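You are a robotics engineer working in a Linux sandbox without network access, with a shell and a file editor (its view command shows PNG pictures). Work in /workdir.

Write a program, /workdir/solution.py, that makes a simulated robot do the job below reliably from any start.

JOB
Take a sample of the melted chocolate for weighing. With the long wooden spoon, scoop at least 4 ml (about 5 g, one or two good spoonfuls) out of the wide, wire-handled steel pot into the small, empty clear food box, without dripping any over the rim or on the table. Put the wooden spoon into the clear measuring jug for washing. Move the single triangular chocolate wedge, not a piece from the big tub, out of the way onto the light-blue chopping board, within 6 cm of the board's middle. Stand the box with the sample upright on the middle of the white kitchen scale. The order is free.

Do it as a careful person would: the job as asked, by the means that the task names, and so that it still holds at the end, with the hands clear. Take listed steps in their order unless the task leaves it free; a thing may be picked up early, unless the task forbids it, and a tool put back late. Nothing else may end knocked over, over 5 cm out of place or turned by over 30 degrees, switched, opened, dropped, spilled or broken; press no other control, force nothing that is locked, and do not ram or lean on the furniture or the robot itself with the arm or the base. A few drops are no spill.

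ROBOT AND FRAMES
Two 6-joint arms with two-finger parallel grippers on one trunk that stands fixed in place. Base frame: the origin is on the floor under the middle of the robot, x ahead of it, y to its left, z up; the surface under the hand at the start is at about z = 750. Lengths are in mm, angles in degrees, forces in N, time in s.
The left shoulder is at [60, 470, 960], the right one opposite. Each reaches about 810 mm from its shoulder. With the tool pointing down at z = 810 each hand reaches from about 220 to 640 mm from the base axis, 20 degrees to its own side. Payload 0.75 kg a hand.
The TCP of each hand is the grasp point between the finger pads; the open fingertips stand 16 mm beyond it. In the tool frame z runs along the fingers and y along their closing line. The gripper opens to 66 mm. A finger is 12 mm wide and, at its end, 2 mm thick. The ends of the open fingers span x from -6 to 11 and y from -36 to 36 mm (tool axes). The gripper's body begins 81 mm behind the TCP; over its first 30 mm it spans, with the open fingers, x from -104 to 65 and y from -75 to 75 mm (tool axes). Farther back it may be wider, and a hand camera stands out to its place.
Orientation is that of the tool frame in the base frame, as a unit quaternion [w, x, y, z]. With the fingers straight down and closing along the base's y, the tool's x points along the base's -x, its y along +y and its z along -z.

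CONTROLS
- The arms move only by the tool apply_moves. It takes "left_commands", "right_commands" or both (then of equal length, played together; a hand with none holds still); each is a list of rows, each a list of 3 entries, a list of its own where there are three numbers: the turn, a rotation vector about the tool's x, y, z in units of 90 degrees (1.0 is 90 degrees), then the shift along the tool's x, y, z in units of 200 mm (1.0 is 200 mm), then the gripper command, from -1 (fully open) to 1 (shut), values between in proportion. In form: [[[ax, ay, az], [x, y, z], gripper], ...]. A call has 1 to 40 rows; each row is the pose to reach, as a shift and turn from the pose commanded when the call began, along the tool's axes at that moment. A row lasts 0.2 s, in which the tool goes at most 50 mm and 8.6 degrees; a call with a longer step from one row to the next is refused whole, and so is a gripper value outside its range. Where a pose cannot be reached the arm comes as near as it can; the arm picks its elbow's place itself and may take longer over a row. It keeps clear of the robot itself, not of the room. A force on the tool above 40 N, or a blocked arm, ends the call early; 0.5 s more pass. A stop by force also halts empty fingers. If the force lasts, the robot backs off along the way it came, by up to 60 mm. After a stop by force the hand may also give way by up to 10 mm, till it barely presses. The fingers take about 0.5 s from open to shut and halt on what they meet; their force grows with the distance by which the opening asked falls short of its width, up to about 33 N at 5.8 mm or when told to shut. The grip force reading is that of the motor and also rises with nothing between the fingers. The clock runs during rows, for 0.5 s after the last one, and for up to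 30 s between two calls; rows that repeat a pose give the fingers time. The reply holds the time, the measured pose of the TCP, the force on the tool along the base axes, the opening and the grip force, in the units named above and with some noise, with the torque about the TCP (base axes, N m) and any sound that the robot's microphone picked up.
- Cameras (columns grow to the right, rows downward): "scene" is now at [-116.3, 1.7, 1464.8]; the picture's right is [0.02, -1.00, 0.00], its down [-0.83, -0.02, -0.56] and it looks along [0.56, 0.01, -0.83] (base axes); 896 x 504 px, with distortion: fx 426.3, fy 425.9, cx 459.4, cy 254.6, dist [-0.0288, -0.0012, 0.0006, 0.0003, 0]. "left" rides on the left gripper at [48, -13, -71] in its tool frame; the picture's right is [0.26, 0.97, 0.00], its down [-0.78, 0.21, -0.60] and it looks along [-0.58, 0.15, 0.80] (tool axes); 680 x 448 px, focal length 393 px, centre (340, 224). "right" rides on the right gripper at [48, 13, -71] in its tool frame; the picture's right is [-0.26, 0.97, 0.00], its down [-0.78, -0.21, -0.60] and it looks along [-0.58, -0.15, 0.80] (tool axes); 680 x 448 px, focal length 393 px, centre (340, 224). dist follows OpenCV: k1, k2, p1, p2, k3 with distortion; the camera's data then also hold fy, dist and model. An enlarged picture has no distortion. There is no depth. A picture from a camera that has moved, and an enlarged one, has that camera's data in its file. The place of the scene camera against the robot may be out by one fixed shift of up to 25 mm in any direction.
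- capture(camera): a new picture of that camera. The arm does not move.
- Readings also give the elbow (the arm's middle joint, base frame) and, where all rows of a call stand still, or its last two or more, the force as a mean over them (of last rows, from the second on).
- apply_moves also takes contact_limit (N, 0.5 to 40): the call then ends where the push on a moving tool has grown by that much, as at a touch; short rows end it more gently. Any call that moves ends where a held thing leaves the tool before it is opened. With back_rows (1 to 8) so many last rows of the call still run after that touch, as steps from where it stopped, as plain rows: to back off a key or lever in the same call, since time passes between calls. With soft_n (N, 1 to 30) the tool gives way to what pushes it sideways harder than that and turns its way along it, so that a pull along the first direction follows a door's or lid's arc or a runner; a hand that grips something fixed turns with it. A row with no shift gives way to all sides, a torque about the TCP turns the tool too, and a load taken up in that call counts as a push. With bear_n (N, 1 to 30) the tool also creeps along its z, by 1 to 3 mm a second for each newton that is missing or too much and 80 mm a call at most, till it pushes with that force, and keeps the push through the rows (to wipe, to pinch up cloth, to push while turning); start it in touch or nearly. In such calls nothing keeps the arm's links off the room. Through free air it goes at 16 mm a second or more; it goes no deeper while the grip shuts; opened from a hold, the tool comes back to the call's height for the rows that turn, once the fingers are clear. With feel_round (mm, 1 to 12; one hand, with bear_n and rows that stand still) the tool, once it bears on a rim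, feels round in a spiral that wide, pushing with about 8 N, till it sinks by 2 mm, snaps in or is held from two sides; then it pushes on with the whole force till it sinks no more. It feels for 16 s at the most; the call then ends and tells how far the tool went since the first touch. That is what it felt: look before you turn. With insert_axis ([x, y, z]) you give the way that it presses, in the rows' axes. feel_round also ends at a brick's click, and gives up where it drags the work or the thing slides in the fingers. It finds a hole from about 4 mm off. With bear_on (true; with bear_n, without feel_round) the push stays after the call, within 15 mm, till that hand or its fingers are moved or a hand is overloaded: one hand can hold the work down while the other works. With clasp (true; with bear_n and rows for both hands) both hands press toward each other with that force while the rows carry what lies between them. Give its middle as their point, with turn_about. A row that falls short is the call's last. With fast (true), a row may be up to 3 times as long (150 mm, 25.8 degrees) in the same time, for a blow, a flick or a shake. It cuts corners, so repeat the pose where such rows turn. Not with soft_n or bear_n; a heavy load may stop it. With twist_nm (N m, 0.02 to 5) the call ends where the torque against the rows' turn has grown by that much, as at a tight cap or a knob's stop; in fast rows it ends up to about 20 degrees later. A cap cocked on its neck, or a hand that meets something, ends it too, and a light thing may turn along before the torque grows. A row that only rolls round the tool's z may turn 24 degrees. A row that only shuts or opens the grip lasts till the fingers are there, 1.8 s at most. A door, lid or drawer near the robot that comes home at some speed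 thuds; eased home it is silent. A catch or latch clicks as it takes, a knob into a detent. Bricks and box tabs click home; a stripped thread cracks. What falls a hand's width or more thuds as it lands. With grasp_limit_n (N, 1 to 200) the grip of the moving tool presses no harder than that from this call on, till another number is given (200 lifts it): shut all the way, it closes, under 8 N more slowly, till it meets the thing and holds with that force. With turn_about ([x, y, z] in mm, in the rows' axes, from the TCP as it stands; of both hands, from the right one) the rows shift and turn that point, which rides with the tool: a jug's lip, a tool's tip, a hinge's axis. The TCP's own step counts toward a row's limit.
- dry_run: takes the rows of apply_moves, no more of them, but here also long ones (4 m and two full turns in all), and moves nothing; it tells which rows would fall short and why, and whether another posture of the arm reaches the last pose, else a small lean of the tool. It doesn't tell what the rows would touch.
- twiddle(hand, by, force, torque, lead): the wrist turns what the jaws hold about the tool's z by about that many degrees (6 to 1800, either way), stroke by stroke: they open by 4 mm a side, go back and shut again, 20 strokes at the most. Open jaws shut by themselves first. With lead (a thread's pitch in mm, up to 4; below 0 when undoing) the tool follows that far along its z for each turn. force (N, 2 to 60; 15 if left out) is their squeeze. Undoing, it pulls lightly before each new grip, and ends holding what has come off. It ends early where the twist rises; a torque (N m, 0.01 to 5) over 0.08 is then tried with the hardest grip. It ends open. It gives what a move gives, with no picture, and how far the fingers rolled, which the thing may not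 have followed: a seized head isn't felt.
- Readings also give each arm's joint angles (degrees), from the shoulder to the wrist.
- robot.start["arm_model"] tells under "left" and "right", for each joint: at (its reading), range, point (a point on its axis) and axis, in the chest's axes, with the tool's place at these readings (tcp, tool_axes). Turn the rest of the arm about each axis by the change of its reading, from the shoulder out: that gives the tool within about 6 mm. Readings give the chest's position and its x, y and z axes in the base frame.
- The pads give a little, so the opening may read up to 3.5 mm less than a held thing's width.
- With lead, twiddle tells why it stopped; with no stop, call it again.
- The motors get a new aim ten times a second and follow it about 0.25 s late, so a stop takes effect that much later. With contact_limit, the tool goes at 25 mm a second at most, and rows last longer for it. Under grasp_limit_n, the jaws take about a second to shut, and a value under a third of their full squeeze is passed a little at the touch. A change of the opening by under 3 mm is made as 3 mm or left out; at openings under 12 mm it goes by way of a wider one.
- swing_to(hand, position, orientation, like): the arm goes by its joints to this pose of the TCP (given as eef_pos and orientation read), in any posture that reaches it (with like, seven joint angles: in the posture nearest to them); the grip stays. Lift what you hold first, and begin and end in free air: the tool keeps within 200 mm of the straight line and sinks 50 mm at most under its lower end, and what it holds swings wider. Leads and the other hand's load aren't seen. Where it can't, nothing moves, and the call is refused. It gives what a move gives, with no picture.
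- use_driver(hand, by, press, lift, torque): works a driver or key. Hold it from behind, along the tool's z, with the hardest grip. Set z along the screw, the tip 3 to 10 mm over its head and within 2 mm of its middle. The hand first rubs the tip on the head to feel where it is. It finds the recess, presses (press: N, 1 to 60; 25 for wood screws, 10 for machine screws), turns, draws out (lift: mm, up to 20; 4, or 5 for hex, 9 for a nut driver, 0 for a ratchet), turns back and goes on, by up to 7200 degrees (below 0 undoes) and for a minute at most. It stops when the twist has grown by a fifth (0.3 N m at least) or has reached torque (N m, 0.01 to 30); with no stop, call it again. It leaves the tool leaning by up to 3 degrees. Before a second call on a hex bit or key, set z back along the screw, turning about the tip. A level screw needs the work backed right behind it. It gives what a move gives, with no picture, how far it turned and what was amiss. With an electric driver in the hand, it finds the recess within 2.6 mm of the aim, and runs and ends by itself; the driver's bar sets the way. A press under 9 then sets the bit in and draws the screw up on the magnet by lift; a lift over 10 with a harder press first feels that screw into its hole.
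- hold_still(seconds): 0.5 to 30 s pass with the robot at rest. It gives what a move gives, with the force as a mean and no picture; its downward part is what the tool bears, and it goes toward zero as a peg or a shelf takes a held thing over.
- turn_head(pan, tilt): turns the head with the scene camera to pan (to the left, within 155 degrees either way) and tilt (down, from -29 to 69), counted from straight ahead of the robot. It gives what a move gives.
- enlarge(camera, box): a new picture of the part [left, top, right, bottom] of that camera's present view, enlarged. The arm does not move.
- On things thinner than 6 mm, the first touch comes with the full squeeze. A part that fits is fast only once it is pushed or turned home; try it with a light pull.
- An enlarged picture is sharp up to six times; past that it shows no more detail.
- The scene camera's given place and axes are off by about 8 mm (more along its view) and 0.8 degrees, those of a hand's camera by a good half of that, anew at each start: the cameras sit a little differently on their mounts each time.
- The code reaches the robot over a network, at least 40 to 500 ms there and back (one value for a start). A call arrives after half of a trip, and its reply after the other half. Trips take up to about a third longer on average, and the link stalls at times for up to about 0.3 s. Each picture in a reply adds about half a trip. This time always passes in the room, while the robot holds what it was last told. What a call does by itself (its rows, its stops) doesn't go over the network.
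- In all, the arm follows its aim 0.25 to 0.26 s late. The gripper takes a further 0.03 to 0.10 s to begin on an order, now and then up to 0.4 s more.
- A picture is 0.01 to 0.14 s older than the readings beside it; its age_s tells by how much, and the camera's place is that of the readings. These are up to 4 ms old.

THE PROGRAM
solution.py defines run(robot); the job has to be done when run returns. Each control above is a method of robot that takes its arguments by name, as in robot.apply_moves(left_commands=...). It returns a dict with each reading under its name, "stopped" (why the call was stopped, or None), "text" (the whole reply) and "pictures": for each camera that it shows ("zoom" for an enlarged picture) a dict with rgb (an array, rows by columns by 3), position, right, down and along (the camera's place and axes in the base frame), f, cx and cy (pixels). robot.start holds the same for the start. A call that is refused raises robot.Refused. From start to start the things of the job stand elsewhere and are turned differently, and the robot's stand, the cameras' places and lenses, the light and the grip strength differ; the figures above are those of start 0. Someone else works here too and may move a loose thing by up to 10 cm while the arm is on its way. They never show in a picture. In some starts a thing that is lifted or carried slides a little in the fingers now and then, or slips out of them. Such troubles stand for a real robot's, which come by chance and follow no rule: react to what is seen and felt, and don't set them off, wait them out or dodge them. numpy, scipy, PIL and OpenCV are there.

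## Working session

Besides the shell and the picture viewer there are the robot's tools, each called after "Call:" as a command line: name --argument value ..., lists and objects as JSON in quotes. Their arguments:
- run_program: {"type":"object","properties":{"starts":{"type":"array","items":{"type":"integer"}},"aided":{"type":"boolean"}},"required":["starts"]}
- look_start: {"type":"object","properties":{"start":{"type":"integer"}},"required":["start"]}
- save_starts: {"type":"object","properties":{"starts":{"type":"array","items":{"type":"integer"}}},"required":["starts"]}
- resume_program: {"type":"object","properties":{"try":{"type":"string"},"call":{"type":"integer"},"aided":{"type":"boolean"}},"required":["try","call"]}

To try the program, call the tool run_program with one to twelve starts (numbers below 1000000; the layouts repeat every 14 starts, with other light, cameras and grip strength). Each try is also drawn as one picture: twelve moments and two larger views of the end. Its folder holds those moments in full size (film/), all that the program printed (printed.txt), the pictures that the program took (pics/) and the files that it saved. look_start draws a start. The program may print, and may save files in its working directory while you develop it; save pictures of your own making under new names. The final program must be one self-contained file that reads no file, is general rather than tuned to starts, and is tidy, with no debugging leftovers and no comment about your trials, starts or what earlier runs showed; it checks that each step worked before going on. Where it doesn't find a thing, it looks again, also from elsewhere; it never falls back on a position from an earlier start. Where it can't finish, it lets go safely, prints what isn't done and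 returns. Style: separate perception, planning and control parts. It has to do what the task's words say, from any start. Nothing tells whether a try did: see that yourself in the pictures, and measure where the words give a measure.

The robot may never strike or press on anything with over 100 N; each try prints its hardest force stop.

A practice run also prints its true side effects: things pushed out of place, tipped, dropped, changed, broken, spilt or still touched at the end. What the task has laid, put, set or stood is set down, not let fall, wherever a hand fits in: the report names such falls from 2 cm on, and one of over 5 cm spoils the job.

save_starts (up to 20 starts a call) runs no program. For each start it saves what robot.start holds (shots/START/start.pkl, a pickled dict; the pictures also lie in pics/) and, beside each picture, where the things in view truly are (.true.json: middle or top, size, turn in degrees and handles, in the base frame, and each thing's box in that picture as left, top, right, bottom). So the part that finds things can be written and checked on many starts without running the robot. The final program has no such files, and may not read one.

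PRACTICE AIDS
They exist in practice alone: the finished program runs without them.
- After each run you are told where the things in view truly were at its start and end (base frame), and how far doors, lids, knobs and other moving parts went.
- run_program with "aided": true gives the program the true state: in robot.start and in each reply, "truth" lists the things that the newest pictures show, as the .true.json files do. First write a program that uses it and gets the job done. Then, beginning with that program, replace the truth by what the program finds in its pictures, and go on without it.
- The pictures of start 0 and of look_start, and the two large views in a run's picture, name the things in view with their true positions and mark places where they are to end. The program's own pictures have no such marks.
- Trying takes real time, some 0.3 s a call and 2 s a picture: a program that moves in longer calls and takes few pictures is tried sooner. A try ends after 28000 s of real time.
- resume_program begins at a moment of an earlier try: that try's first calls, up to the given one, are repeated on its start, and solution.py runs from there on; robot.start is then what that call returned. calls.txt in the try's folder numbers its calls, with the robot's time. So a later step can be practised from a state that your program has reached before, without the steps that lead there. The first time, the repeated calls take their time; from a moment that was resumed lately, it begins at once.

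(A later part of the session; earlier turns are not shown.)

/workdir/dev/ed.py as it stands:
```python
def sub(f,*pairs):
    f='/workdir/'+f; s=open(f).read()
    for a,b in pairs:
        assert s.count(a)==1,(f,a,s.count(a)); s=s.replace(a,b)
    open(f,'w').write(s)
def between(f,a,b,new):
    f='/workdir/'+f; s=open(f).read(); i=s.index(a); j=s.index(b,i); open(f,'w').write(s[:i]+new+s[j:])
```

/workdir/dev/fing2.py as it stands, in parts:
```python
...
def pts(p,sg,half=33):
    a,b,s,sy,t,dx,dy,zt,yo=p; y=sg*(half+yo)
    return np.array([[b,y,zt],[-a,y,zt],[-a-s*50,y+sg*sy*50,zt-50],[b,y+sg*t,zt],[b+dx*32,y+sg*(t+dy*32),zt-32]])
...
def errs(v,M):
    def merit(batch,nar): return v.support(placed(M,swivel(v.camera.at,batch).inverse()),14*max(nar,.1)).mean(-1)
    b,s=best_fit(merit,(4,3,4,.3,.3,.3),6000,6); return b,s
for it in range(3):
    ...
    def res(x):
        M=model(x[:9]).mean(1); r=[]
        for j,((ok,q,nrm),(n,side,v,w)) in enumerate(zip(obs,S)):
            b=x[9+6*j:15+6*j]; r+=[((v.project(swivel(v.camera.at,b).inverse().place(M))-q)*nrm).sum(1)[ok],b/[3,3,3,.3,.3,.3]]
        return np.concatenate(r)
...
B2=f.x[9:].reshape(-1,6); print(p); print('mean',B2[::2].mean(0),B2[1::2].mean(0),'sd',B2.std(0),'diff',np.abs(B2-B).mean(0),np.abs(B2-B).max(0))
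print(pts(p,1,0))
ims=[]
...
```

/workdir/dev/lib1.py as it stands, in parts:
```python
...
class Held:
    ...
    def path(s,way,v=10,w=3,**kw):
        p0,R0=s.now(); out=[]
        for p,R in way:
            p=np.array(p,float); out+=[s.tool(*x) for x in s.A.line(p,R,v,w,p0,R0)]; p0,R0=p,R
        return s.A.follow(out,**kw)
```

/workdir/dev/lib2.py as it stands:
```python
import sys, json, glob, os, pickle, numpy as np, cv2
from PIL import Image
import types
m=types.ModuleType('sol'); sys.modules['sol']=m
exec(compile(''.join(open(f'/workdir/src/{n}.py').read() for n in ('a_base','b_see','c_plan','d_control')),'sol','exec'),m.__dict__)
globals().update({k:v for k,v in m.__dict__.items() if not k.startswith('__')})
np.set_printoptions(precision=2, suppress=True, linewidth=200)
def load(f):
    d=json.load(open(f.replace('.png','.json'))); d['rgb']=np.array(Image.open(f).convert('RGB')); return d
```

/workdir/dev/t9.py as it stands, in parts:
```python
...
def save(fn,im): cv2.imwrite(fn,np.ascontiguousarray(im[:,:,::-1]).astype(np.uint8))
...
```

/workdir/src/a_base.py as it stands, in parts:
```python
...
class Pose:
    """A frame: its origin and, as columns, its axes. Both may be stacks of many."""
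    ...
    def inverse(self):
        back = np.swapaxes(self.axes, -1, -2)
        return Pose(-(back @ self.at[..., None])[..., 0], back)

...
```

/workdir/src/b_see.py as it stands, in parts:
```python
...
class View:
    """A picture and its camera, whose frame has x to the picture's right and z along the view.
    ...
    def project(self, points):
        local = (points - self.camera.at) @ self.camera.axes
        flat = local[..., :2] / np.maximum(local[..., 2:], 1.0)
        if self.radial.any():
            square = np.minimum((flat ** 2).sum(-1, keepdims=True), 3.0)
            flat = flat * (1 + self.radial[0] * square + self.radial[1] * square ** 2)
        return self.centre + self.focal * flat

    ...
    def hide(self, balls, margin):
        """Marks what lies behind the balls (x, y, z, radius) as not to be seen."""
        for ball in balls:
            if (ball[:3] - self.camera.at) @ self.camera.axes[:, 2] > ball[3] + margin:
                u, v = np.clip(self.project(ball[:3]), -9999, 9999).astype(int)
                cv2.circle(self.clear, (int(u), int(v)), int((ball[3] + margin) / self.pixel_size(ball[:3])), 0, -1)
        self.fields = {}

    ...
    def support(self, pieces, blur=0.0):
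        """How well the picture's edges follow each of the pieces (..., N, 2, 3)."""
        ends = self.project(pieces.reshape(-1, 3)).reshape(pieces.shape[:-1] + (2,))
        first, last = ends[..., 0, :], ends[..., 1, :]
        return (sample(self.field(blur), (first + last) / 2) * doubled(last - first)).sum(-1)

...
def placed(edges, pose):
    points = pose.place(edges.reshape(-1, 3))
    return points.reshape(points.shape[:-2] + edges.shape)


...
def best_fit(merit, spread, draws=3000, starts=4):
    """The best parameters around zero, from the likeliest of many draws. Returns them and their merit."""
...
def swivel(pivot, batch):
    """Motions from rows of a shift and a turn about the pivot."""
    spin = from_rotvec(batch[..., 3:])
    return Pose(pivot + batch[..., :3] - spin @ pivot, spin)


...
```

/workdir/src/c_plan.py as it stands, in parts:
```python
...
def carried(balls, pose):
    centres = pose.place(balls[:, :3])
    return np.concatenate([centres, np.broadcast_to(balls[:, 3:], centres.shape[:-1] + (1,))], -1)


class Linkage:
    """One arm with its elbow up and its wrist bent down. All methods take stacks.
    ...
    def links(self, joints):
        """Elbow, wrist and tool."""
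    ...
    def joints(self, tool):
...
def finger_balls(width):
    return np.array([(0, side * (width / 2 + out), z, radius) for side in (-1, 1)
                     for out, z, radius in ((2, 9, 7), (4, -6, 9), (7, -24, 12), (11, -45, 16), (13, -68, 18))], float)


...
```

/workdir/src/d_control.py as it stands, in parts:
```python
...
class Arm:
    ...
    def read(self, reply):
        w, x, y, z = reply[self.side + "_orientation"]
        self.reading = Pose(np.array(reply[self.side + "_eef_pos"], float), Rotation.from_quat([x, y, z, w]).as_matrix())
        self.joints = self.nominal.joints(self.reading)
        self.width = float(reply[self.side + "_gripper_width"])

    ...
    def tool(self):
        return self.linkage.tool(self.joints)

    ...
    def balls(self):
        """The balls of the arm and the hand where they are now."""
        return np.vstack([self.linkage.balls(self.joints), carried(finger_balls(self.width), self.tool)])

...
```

View /tmp/m.png

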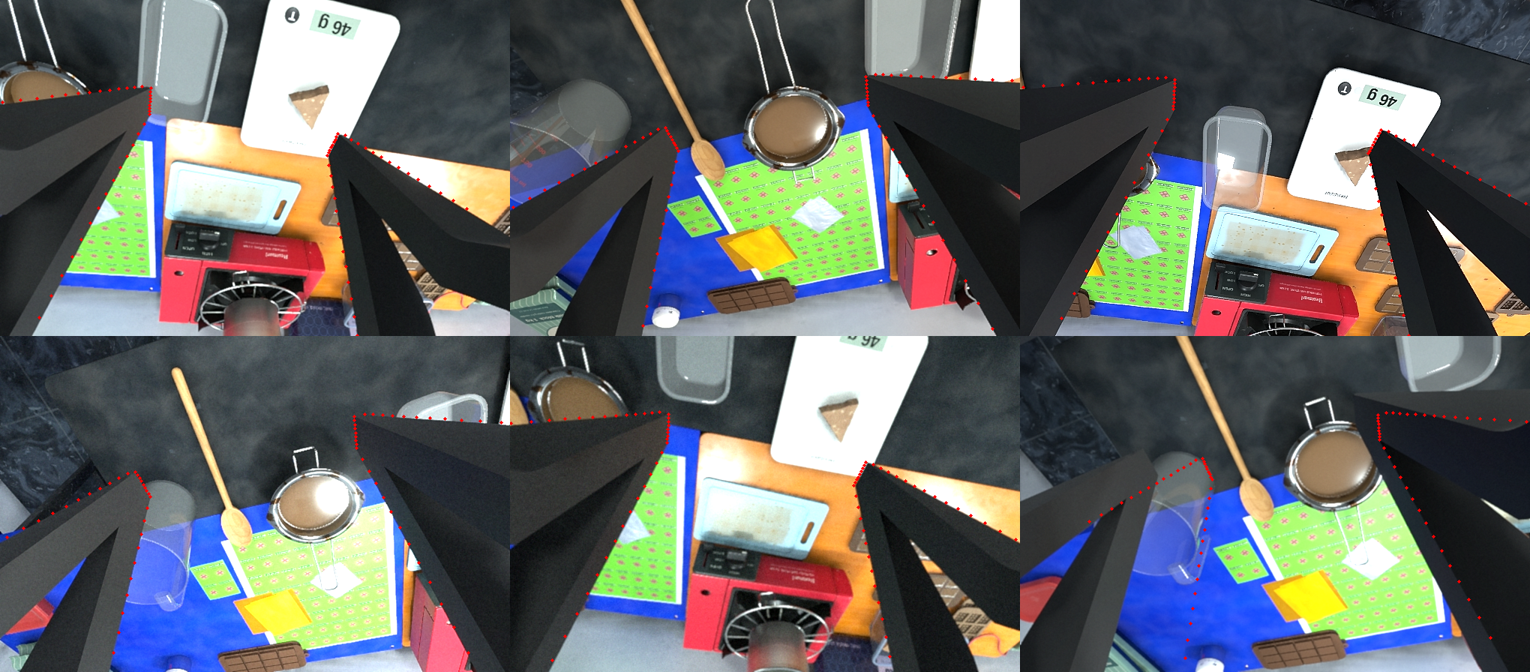

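```bash
cd /workdir; python3 - <<'E'
exec(open('/workdir/dev/ed.py').read())
sub('dev/fing2.py',("y=sg*(half+yo)","y=sg*half; zt=16"),
("""    def merit(batch,nar): return v.support(placed(M,swivel(v.camera.at,batch).inverse()),14*max(nar,.1)).mean(-1)
    b,s=best_fit(merit,(4,3,4,.3,.3,.3),6000,6); return b,s""",
"""    w=lambda b: np.concatenate([b[...,:3]@v.camera.axes.T,b[...,3:]],-1)
    def merit(batch,nar): return v.support(placed(M,swivel(v.camera.at,w(batch)).inverse()),14*max(nar,.1)).mean(-1)
    b,s=best_fit(merit,(3.5,3.5,8,.3,.3,.3),6000,6); return w(b),s"""),
("b/[3,3,3,.3,.3,.3]","b/[8,8,8,.4,.4,.4]"),
("print(pts(p,1,0))","print(pts(p,1,0)); C=np.array([b[:3]@v.camera.axes for b,(n,side,v,w) in zip(B2,S)]); print(C.mean(0),C.std(0),np.abs(C).max(0)); print(C[:,2]); print(np.abs(B2-B)[:,:3].max(1))"))
E
time python3 dev/fing2.py
```

```text
0 [ 1.8   8.6   0.42  0.13  0.    0.16  0.6  16.5   0.  ] score [0.45 0.47 0.58 0.8 ] 0.9999966850539312 mean [-0.4  -0.22 -0.49 -0.2   0.03 -0.01] [ 1.24  0.6  -2.22  0.22 -0.02 -0.09] sd [4.34 2.79 4.71 0.27 0.14 0.23]
rms 0.20576791128497574
1 [ 1.75  7.93  0.35  0.1   2.43  0.21  0.41 16.5  -0.  ] score [0.48 0.48 0.62 0.68] 1.0264153908430367 mean [-1.14  0.29  1.35 -0.04  0.07  0.  ] [ 1.05  0.25 -2.66  0.02  0.01 -0.04] sd [4.15 2.85 5.54 0.16 0.16 0.23]
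rms 0.20868749909746787
2 [ 1.5   8.11  0.36  0.1   2.64  0.21  0.41 16.5   0.  ] score [0.48 0.49 0.69 0.8 ] 1.0450578841323859 mean [-0.59  0.41  0.85 -0.06  0.01  0.05] [ 1.17 -0.08 -1.99  0.02 -0.   -0.06] sd [4.24 2.78 5.14 0.18 0.15 0.23]
rms 0.20161179714498767
[ 1.43  8.11  0.35  0.1   2.85  0.21  0.42 16.5   0.  ]
mean [-0.46  0.4   0.51 -0.01 -0.03  0.01] [ 0.79 -0.23 -1.05 -0.03  0.03 -0.02] sd [4.09 2.62 4.68 0.26 0.25 0.29] diff [0.44 0.61 0.98 0.16 0.18 0.16] [ 4.78  7.13 17.92  0.64  0.5   0.56]
[[  8.11   0.    16.  ]
 [ -1.43   0.    16.  ]
 [-19.17   4.81 -34.  ]
 [  8.11   2.85  16.  ]
 [ 14.77  16.14 -16.  ]]
[-0.08  0.1  -0.27] [2.59 2.93 5.51] [ 6.45  7.45 13.57]
[ -6.26  -0.01   3.28   8.52  -0.45   2.41   4.26  -4.3    7.45   4.39  -8.33   2.65   4.32  -6.15   1.58  -2.82   1.08   1.4    8.75 -11.1   -0.35 -10.46  -7.38  -0.28  -0.21   1.82  11.54  -4.2
   0.95   0.72  -3.72   4.31  -1.28  -0.33   4.68  -2.97  -6.3    4.65   1.04 -13.57]
[ 0.7   0.46  1.07  0.21  0.42 17.92  0.39  0.33  1.23  0.37  0.74  0.66  0.17  0.78  0.22  0.56  0.86  0.28  0.52  1.08  0.34  0.63  0.94  7.13  1.01  0.45  0.46  0.3   0.29  0.62  0.29  0.66  1.31
  0.53  0.52  0.29  0.7   0.48  0.19  0.95]
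real	0m27.928s
user	0m32.250s
sys	0m1.327s
```

```bash
cd /workdir; cat dev/mktracks.py dev/showtracks.py dev/mklooks.py dev/tlook3.py dev/simplan.py | head -120; ls runs/027_start39 runs/027_start39/pics | head -30
```

```text
"""usage: mktracks.py rundir [n]; replays the run's own program and saves every call of track"""
import sys,os,types,pickle,numpy as np
sys.path.insert(0,'/workdir/dev'); from replay import Replay,Diverged
d=os.path.abspath(sys.argv[1]); src=open(d+'/solution.py').read()
w='/tmp/rp_'+os.path.basename(d); os.makedirs(w,exist_ok=True); os.chdir(w); os.system('rm -f *')
m=types.ModuleType('x'); sys.modules['x']=m; exec(compile(src,'solution.py','exec'),m.__dict__)
out=[]; P=lambda p:(p.at,p.axes) if p is not None else None
import cv2
tr=m.track
def track(v,thing,things,within):
    r=tr(v,thing,things,within); old=m.sighting_of(v,thing.edges,things[thing],0.05)
    out.append(dict(n=m._L.n,thing=thing.name,things={t.name:P(p) for t,p in things.items()},within=within,same=r is things[thing],res=P(r),truth=dict(m._L.truth),
      view=dict(rgb=v.rgb.astype(np.uint8),cam=P(v.camera),focal=v.focal,centre=v.centre,clear=np.packbits(v.clear>0.5))))
    print(len(out)-1,m._L.n,thing.name,within,f'old {old.score:.2f}/{old.seen:.2f}','' if r is things[thing] else ('GONE' if r is None else f'MOVED {(r.at-things[thing].at).round()} {r.yaw-things[thing].yaw:.0f}'),flush=True)
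    if len(sys.argv)>2 and len(out)>=int(sys.argv[2]): raise Diverged('enough')
    return r
m.track=track
try: m.run(Replay(d))
except Diverged as e: print('diverged',e)
except Exception as e: print('err',repr(e))
pickle.dump(out,open('/workdir/data/tracks_'+os.path.basename(d)+'.pkl','wb'))
exec(open('/workdir/dev/tlook.py').read().split("if __name__")[0])
ALL={t.name:t for t in (SCALE,BOARD,BOX,POT,JUG,SPOON,WEDGE)}
def tracks(name): return pickle.load(open(f'/workdir/data/tracks_{name}.pkl','rb'))
if __name__=='__main__':
  ims=[]
  for a in sys.argv[1:]:
    name,k=a.split(':'); r=tracks(name)[int(k)]; v=mkview(r['view']); th=ALL[r['thing']]
    im=np.ascontiguousarray(np.clip(1.3*v.rgb*(0.7+0.3*v.clear[...,None]),0,255).astype(np.uint8))
    for pose,c in ((Pose(*r['things'][th.name]),(0,255,0)),(Pose(*r['res']) if r['res'] and not r['same'] else None,(255,0,0))):
        if pose is not None:
            for p in v.project(placed(th.edges,pose).mean(1))[::2]: cv2.circle(im,tuple(int(x) for x in p),1,c,-1)
    s=760/im.shape[1]; im=cv2.resize(im,None,fx=s,fy=s,interpolation=cv2.INTER_AREA); o=np.zeros((500,760,3),np.uint8); o[:min(500,im.shape[0])]=im[:500,:760]; ims.append(o)
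  if len(ims)%2: ims.append(ims[0]*0)
  Image.fromarray(np.vstack([np.hstack(ims[i:i+2]) for i in range(0,len(ims),2)])).save('/tmp/m.png')
"""usage: mklooks.py rundir ; replays the run's own program and saves every look at the held spoon"""
import sys,os,types,pickle,numpy as np
sys.path.insert(0,'/workdir/dev'); from replay import Replay,Diverged
d=os.path.abspath(sys.argv[1]); src=open(d+'/solution.py').read()
w='/tmp/rp_'+os.path.basename(d); os.makedirs(w,exist_ok=True); os.chdir(w); os.system('rm -f *')
m=types.ModuleType('x'); sys.modules['x']=m; exec(compile(src,'solution.py','exec'),m.__dict__)
out=[]; cur=[]
def grab(name):
    f=getattr(m.Eyes,name)
    def g(s,*a,**k):
        v=f(s,*a,**k); v.clear0=v.clear.copy(); cur.append(v); return v
    setattr(m.Eyes,name,g)
grab('close_up'); grab('from_side')
cls=m.Sampler; la=cls.look_at_spoon
P=lambda p:(p.at,p.axes)
def look(s,*a,**k):
    arm=s.arm; cur.clear(); rec=dict(tool=P(arm.tool),before=P(arm.tool@arm.in_hand),ok=False)
    try:
        r=la(s,*a,**k); rec['ok']=True; return r
    finally:
        rec.update(after=P(arm.tool@arm.in_hand),tool_after=P(arm.tool),truth=m._L.truth.get('wooden spoon'),n=m._L.n,
          off=(s.things[m.POT].at-m._true_pot())*[1,1,0] if m._L.truth else None,
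          views=[dict(rgb=v.rgb.astype(np.uint8),cam=P(v.camera),focal=v.focal,centre=v.centre,clear=np.packbits(v.clear0>0.5)) for v in cur[:2]])
        out.append(rec)
        if len(sys.argv)>2 and len(out)>=int(sys.argv[2]): raise Diverged('enough')
cls.look_at_spoon=look
try: m.run(Replay(d))
except Diverged as e: print('diverged',e)
except Exception as e: print('err',repr(e))
pickle.dump(out,open('/workdir/data/looks_'+os.path.basename(d)+'.pkl','wb')); print(d,len(out))
exec(open('/workdir/dev/tlook.py').read().split("if __name__")[0])
S=((7, 5, 5, 5, 5, 2), (12, 6, 6, 6, 16, 3))
for name in sys.argv[1:]:
    for k,r in enumerate(looks(name)):
        if len(r['views'])<2: continue
        vs=[mkview(v) for v in r['views']]; tool=Pose(*r['tool']); b=Pose(*r['before']); a=Pose(*r['after']); out=f"{name[-7:]} {k} {r.get('ok')} tt {r['truth']['tilt']}"
        t0=time.time(); ss=held_spoon(vs,b,tool,S)
        err=lambda s: (s.pose.point(0,0,8)-r['off']-r['truth']['centre']).round() if r.get('off') is not None else ''
        print(out+f" | {time.time()-t0:.1f}s "+' '.join(f"{s.score:.2f}/{s.seen:.2f} r{b.miss(s.pose)[3]:.0f} p{b.miss(s.pose)[4]:.0f} d{np.linalg.norm(tip(s.pose)-tip(b)):.0f} {err(s)}" for s in ss),flush=True)
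"""kinematic dry run of the planning on all layouts with a perfect robot and perfect sight"""
import sys,time,glob,pickle
exec(open('/workdir/solution.py').read().split('# ==== dev')[0]); np.set_printoptions(precision=1,suppress=True,linewidth=200)
ns={}; exec(open('/workdir/dev/ps.py').read().split("def true_pose")[1].split('def draw')[0].join(['def true_pose','']),globals())
import json
def quat(R): x,y,z,w=Rotation.from_matrix(R).as_quat(); return [w,x,y,z]
class Bot:
    class Refused(Exception): pass
    def __init__(s):
        s.p={'left':Pose(np.array([261.7,125.7,1081.4]),FINGERS_DOWN),'right':Pose(np.array([276.,-88.9,1081]),FINGERS_DOWN)}; s.w={'left':66,'right':66}; s.start=s.rep(); s.t=0; s.hold=10; s.trace=[]
    def rep(s):
        r={'stopped':None,'text':''}
        for k in s.p: r[k+'_eef_pos']=s.p[k].at; r[k+'_orientation']=quat(s.p[k].axes); r[k+'_gripper_width']=s.w[k]
        return r
    def apply_moves(s,**kw):
        for k in s.p:
            if k+'_commands' in kw:
                rows=kw[k+'_commands']; s.t+=0.2*len(rows)+0.7; p0=s.p[k]
                for r in rows: s.p[k]=p0@Pose(np.array(r[1])*200,from_rotvec(np.array(r[0])*90)); s.trace.append((k,s.p[k]))
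                s.w[k]=max((1-rows[-1][2])*33,s.hold)
        return s.rep()
    def swing_to(s,**k): return s.rep()
JOINT_LAG[:]=0
def truth(start):
    for f in (f'/workdir/shots/{start}/pics/000_scene.true.json',): return json.load(open(f))['things']
def dry(start,edit=None,quiet=False):
    T=truth(start); b=Bot(); j=Job(b); sc=j.scene; P,S=j.porter,j.sampler; sc.things.update({sh:true_pose(T,sh) for sh in(SCALE,BOARD,BOX,POT,JUG,SPOON,WEDGE)})
    if edit: edit(sc.things)
    sc.find=lambda t:sc.things[t]; sc.check_still=lambda *a,**k:None; sc.align=lambda *a:None; S.look_at_spoon=lambda *a,**k:None; sc.eyes.set_up_side=lambda *a:None
    sc.eyes.area=lambda *a:None; sc.eyes.from_hand_among=lambda *a:(None,None); globals()['puddle_area']=lambda *a:0
    Arm.touch_down=lambda s,f:s.follow([sc.things[SPOON]@G[0].tool]); Arm.ease_off=lambda s:None; Arm.observe=lambda *a:None; G=[None]; out=[]
    def wrap_take(h):
        tk=h.take
        def take(th,g):
            G[0]=g; b.hold={WEDGE:48,SPOON:11,BOX:3}[th]; tk(th,g); z=g.tool.axes[:,2]; out.append(f"{th.name[-5:]}[{g.tool.at[0]:.0f},{g.tool.at[1]:.0f} z{z[0]:.2f},{z[1]:.2f}]")
        h.take=take
    wrap_take(P); wrap_take(S); sc.park(sc.left); sc.park(sc.right); t0=time.time()
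    def looks(): list(sc.outlooks(SPOON))
    def away():
        n=len(b.trace); sc.park(sc.right); jug=sc.things[JUG]; a=attitude(S.lean_bearing); L=Linkage('right'); tools=stack([p for _,p in b.trace[n:]])
        balls=np.concatenate([L.balls(L.joints(tools)),carried(finger_balls(36),tools)],1).reshape(-1,4); gaps=[]
        for d in range(-60,61,20):
            a=attitude(S.lean_bearing+d)
            for u in (-45,-24):
                tip=jug.at+a@[u,0,6]; ax=unit(jug.at+a@[53,0,144]-tip); pts=tip+np.arange(150,300,10)[:,None]*ax
                gaps.append((np.linalg.norm(balls[:,None,:3]-pts,axis=2)-balls[:,3:]-6).min())
runs/027_start39:
calls.pkl
calls.txt
film
film.png
log.txt
pics
printed.txt
say.txt
solution.py

runs/027_start39/pics:
000_left.json
000_left.png
000_right.json
000_right.png
000_scene.json
000_scene.png
005_scene.json
005_scene.png
006_zoom.json
006_zoom.png
007_zoom.json
007_zoom.png
008_zoom.json
008_zoom.png
009_zoom.json
009_zoom.png
011_zoom.json
011_zoom.png
```

```bash
cd /workdir; cat > dev/armviz.py <<'E'
exec(open('/workdir/dev/lib2.py').read())
ims=[]
def rd(r,side):
    w,x,y,z=r[side+'_orientation']; return Pose(np.array(r[side+'_eef_pos']),Rotation.from_quat([x,y,z,w]).as_matrix())
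def draw(v,r):
    im=np.clip(v.rgb*1.5,0,255).astype(np.uint8).copy()
    for side in ('left','right'):
        L=Linkage(side); q=L.joints(rd(r,side)); B=np.vstack([L.balls(q),carried(finger_balls(r[side+'_gripper_width']),L.tool(q))])
        c=v.clear; v.clear=np.ones_like(c); v.hide(B,0); cs,_=cv2.findContours((v.clear<.5).astype(np.uint8),cv2.RETR_LIST,cv2.CHAIN_APPROX_NONE); cv2.drawContours(im,cs,-1,(255,0,0),2)
        e,w,t=L.links(q)
        for p in (e,w,t.at): cv2.circle(im,tuple(int(x) for x in np.clip(v.project(p),-999,2999)),5,(0,255,0),-1)
    s=660/im.shape[1]; im=cv2.resize(im,None,fx=s,fy=s,interpolation=cv2.INTER_AREA); o=np.zeros((440,660,3),np.uint8); o[:min(440,im.shape[0])]=im[:440,:660]; return o
for a in sys.argv[1:]:
    d,k=a.split(':')
    if d.startswith('shots'): st=pickle.load(open(d+'/start.pkl','rb')); ims.append(draw(View(st['pictures']['scene']),st)); continue
    st,calls=pickle.load(open(d+'/calls.pkl','rb')); files=[f for f in sorted(glob.glob(d+'/pics/*.png')) if not os.path.basename(f).startswith('000')]
    fi=0; last=st; L=[]
    for name,kw,r in calls:
        if 'left_eef_pos' in r: last=r
        for c,p in r['pictures'].items():
            if kw.get('camera')=='scene' and last['right_eef_pos'][1]>-400 or kw.get('camera')=='scene' and last['left_eef_pos'][1]<400 and last['left_eef_pos'][2]<930: L.append((files[fi],last))
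            fi+=1
    for j in k.split(','): f,r=L[int(j)]; ims.append(draw(View(load(f)),r))
while len(ims)%3: ims.append(ims[0]*0)
Image.fromarray(np.vstack([np.hstack(ims[i:i+3]) for i in range(0,len(ims),3)])).save('/tmp/m.png')
E
python3 dev/armviz.py shots/0:0 runs/027_start39:0,6,8,12 runs/027_start33:3,8,12,13
```

```text
(no output)
```

View /tmp/m.png

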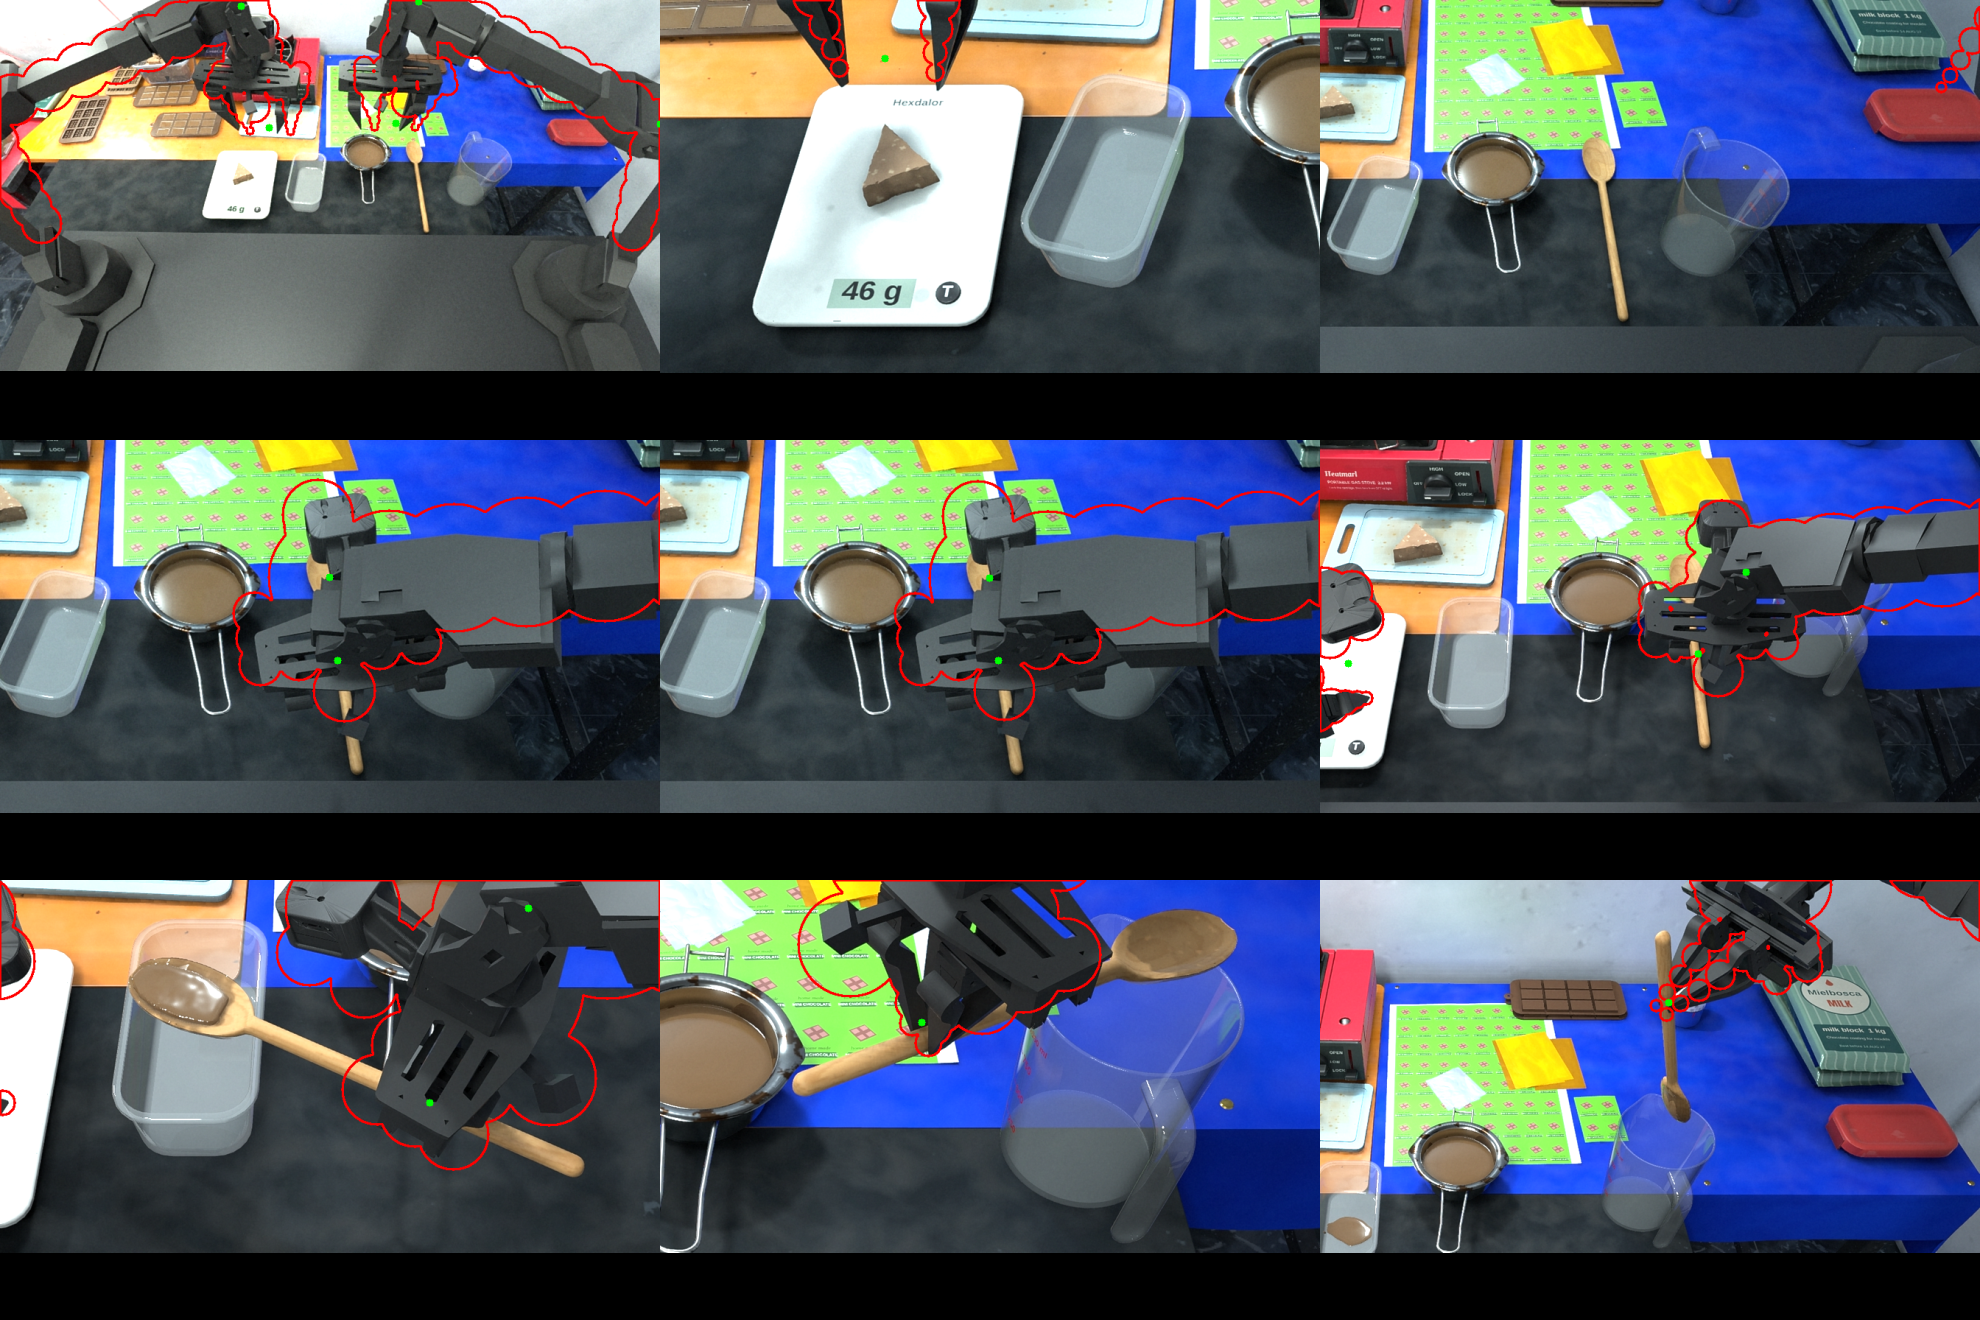

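```bash
cd /workdir; for r in runs/02[4-7]*; do echo $r $(grep -h ' align ' $r/say.txt | sed -E 's/.*align (left|right) [a-z]+ ([a-z]+) \[([0-9.]+), ([0-9.]+)\].*/\2:\3,\4/' | tr '\n' ' '); done; grep -h -A3 -B6 TROUBLE runs/027_start34/say.txt | cut -c1-260 | head -30
```

```text
runs/024_start25 spoon:0.68,1.28 spoon:1.03,1.18 spoon:0.94,1.07
runs/025_start16 spoon:0.65,1.3 spoon:1.03,1.29 spoon:1.03,1.23
runs/026_start15 spoon:0.87,1.29 spoon:1.04,1.25 spoon:1.0,1.17
runs/027_start28 wedge:0.91,1.11 wedge:1.11,1.02 spoon:0.82,1.25 spoon:1.01,1.18 spoon:0.9,1.07 spoon:1.43,1.4 spoon:1.41,1.35 spoon:1.32,1.32 spoon:0.83,1.35 spoon:0.82,1.35 spoon:0.76,1.34 spoon:0.85,1.3 spoon:1.03,1.26 box:0.82,1.0 box:0.74,0.71
runs/027_start33 wedge:1.03,0.98 wedge:1.07,0.98 spoon:0.63,1.29 spoon:0.88,1.28 spoon:0.99,1.26 box:0.84,0.87 box:0.77,0.76
runs/027_start34 wedge:0.9,1.18 wedge:0.98,1.2 spoon:0.84,1.3 spoon:1.08,1.25 spoon:0.77,0.88 spoon:1.0,1.34 spoon:1.32,1.31 spoon:1.31,1.33 box:1.01,0.84 box:0.93,0.83
runs/027_start36 wedge:0.8,1.11 wedge:0.87,1.06 wedge:0.82,0.95 wedge:0.86,0.87 spoon:0.96,1.34 spoon:1.07,1.28 spoon:1.02,1.19 box:0.76,0.83 box:0.72,0.77
runs/027_start39 wedge:0.8,0.96 wedge:1.0,0.92 box:1.1,0.97 box:0.84,0.73
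[32 58s] find wooden spoon [ 257.7 -166.9  750. ] -99 ([258.0, -163.0, 758.0], -98.0, 0)
[35 67s] align right wooden spoon [0.84, 1.3] tool-read [3.  0.7 1. ] [-1.9  2.   0.3]
[39 74s] align right wooden spoon [1.08, 1.25] tool-read [3.6 0.7 1.1] [-2.1  2.1 -0.1]
[41 78s] align right wooden spoon [0.77, 0.88] tool-read [10.1 -7.9  1.3] [-4.9  1.3  0.4]
[45 85s] touch right [ 256.2 -109.5  773.2] tool [ 265.7 -117.7  774. ]
[48 90s] touch right [ 254.5 -110.5  773.6] tool [ 264.1 -118.7  774.5]
[50 92s] TROUBLE Trouble('the wooden spoon is not in the right hand') ['add_spoonful', 'take_spoon', 'take', 'check_hold'] {'spoon': ([257.0, -72.0, 758.0], -100.0, 0), 'wedge': ([593.0, 206.0, 769.0], -107.0, 0), 'd box': ([390.0, 107.0, 780.0], 176.0, 0), 'g
[58 104s] find wooden spoon [257.6 -75.8 750. ] -101 ([257.0, -72.0, 758.0], -100.0, 0)
[62 121s] align right wooden spoon [1.0, 1.34] tool-read [ 0.4 -3.9 -9.5] [-4.   1.   0.2]
[67 128s] align right wooden spoon [1.32, 1.31] tool-read [ 0.2 -7.9 -8. ] [-3.7  1.1  0.2]
```

```bash
cd /workdir; grep -h -B4 -A5 'out of reach' runs/027_start39/log.txt | cut -c1-330 | head -24; grep -h 'out of reach' runs/0*/log.txt | cut -c1-330 | head; cat runs/027_start39/say.txt | cut -c1-230 | head -14
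```

```text
[8 10s] find chopping board [585.9 195.8 750. ] -3 ([608.0, 225.0, 754.0], -93.0, 0)
[9 10s] find chocolate wedge [360.2 284.7 768. ] 0 ([381.0, 293.0, 779.0], -90.0, 0)
[12 24s] align left chocolate wedge [0.8, 0.96] tool-read [-23.3  -3.9   1.5] [-2.2 -1.4 -1.2]
[14 27s] align left chocolate wedge [1.0, 0.92] tool-read [-17.8  -9.2   7.2] [-1.3  0.5 -0.6]
[19 34s] took chocolate wedge w 47.3 q [25. 37. 95. 10. 74. 18.] tool in thing [-1.3 -7.4 21.9] z [-0.47, 0.03, -0.88] ([381.0, 290.0, 779.0], -89.0, 0)
[27 48s]    >> left hand out of reach, approached as far as the arm can: row 1 (row 1: the arm can't take that pose from this posture; short by 0.0 mm and 3.0 degrees)
[27 48s] TROUBLE Trouble('the left arm was stopped: out of reach') ['move_wedge', 'put', 'set_down', 'set_opening', 'wait', 'send'] {'spoon': ([370.0, -180.0, 758.0], 0.0, 0), 'wedge': ([602.0, 217.0, 769.0], 15.0, 0), 'd box': ([
[33 57s] find chopping board [573.8 207.7 750. ] -3 ([596.0, 237.0, 754.0], -93.0, 0)
[34 57s] find chocolate wedge [564.1 207.4 758. ] 106 ([590.0, 229.0, 769.0], 16.0, 0)
[38 71s] side [0.87, 0.95]
[39 71s] find wooden spoon [ 352.9 -198.4  750. ] 0 ([370.0, -180.0, 758.0], 0.0, 0)
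[41 78s] TROUBLE Trouble('the measuring jug has been moved') ['add_spoonful', 'take_spoon', 'take', 'approach', 'check_still'] {'spoon': ([370.0, -180.0, 758.0], 0.0, 0), 'wedge': ([590.0, 229.0, 769.0], 16.0, 0), 'd box': ([361.0
[45 84s] find wooden spoon [ 352.9 -198.4  750. ] 0 ([370.0, -180.0, 758.0], 0.0, 0)
[47 97s] TROUBLE Trouble('the measuring jug has been moved') ['add_spoonful', 'take_spoon', 'take', 'approach', 'check_still'] {'spoon': ([370.0, -180.0, 758.0], 0.0, 0), 'wedge': ([590.0, 229.0, 769.0], 16.0, 0), 'd box': ([361.0
```

```bash
cd /workdir; sed -n 14,26p runs/027_start39/log.txt | cut -c1-330; python3 - <<'E'
exec(open('/workdir/dev/lib2.py').read())
st,calls=pickle.load(open('runs/027_start39/calls.pkl','rb'))
L=Linkage('left')
for i,(k,kw,r) in enumerate(calls[19:29],20):
    if 'left_commands' in kw: print(i,len(kw['left_commands']),np.array(kw['left_commands'][-1][0])*90,np.array(kw['left_commands'][-1][1])*200,r['left_joint angles'])
print(st['arm_model']['left'])
E
```

```text
24 43.7 apply_moves left rows 4 {} p [602.8, 211.0, 778.0] F [-18.8, 7.9, 9.3] w 47.2 32.7  | 
25 45.0 apply_moves left rows 3 {} p [603.7, 210.7, 777.4] F [16.4, -3.8, 11.6] w 47.2 32.6  | 
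26 46.2 apply_moves left rows 3 {} p [603.5, 210.7, 777.3] F [9.5, -2.9, 11.6] w 47.2 32.9  | 
27 48.1 apply_moves left rows 4 {} p [603.5, 211.1, 777.9] F [-6.0, 1.9, 0.2] w 66.0 0.0  | 
28 50.1 apply_moves left rows 7 {} p [583.4, 249.4, 809.7] F [18.5, -5.0, -8.1] w 66.0 0.1  | 
29 56.0 apply_moves left rows 26 {} p [293.2, 495.9, 1084.7] F [10.2, -0.5, 5.6] w 66.0 0.0  | 
30 56.9 swing_to left rows 0 {} p [294.3, 494.3, 1079.4] F [-8.4, -0.1, -9.3] w 66.0 0.1  | 
35 71.2 apply_moves left rows 20 {} p [279.2, 211.1, 921.3] F [1.5, -0.2, 7.0] w 66.0 0.0  | 
40 78.5 apply_moves right rows 19 {} p [239.4, -152.1, 917.8] F [-3.3, -12.8, 0.9] w 66.0 0.2  | 
42 83.6 apply_moves right rows 19 {} p [298.8, -478.2, 1077.5] F [9.4, 1.4, 2.3] w 66.0 0.2  | 
46 97.4 apply_moves right rows 19 {} p [240.8, -154.5, 916.7] F [-3.5, -13.4, -0.2] w 66.0 0.1  | 
48 102.4 apply_moves right rows 19 {} p [299.7, -478.0, 1079.9] F [12.5, 1.6, 5.5] w 66.0 0.0  | 
52 115.7 apply_moves right rows 19 {} p [243.9, -155.9, 912.5] F [-3.9, -13.8, 1.2] w 66.0 0.1  | 
20 3 [ 0.63 -2.06  0.05] [ 10.18  -1.85 -36.54] [25.3, 34.6, 0.0, 94.9, 9.4, 76.9, 18.3]
21 24 [ 47.87   0.94 -94.49] [-209.72  -56.36  -85.04] [17.8, 51.8, 0.0, 61.8, 28.3, 55.7, 105.9]
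23 3 [-0.56 -0.41  0.24] [-9.97  5.92 20.34] [17.9, 53.1, 0.0, 63.0, 29.2, 52.9, 105.0]
24 4 [0.24 0.14 0.68] [-2.77 -2.59  9.54] [18.0, 54.3, 0.0, 61.6, 29.6, 52.8, 104.5]
25 3 [-0.69 -0.68  0.  ] [-6.9   3.46  4.53] [18.0, 54.3, 0.0, 61.8, 29.9, 52.2, 103.9]
26 3 [-0.75 -0.35 -0.55] [-3.56  3.03  2.98] [17.9, 54.3, 0.0, 62.0, 30.2, 52.1, 103.6]
27 4 [0. 0. 0.] [0. 0. 0.] [17.9, 54.2, 0.0, 62.0, 30.1, 52.2, 103.6]
28 7 [0.53 0.09 0.37] [  0.61  -2.04 -78.89] [14.6, 45.0, 0.0, 73.7, 31.6, 51.7, 98.6]
29 26 [-26.   -21.52  97.05] [-139.4   225.64 -379.89] [-5.3, -24.5, 0.0, 109.5, -1.2, 93.3, -2.7]
{'at': [49.52, 3.07, 0.0, 82.17, 0.18, 95.42, 49.46], 'range': [[-175.0, 175.0], [-104.0, 70.0], [0.0, 0.0], [2.0, 178.0], [-175.0, 175.0], [-105.0, 126.0], [-175.0, 175.0]], 'point': [[60.0, 470.0, -48.0], [60.0, 470.0, 0.0], [60.0, 470.0, 0.0], [109.0, 412.6, 296.4], [238.4, 261.0, 313.0], [303.1, 185.2, 321.3], [302.1, 185.8, 216.6]], 'axis': [[0.0, 0.0, -1.0], [0.7606, 0.6492, 0.0], [0.0, 0.0, 0.0], [0.7606, 0.6492, 0.0], [-0.6469, 0.758, -0.0831], [0.7608, 0.649, -0.0032], [0.0098, -0.0066, 0.9999]], 'slides': [False, False, False, False, False, False, False], 'tcp': [301.2, 186.5, 121.6], 'tool_axes': [[-1.0, 0.0006, 0.009], [0.0006, 1.0, 0.0066], [-0.009, 0.0066, -0.9999]]}
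```

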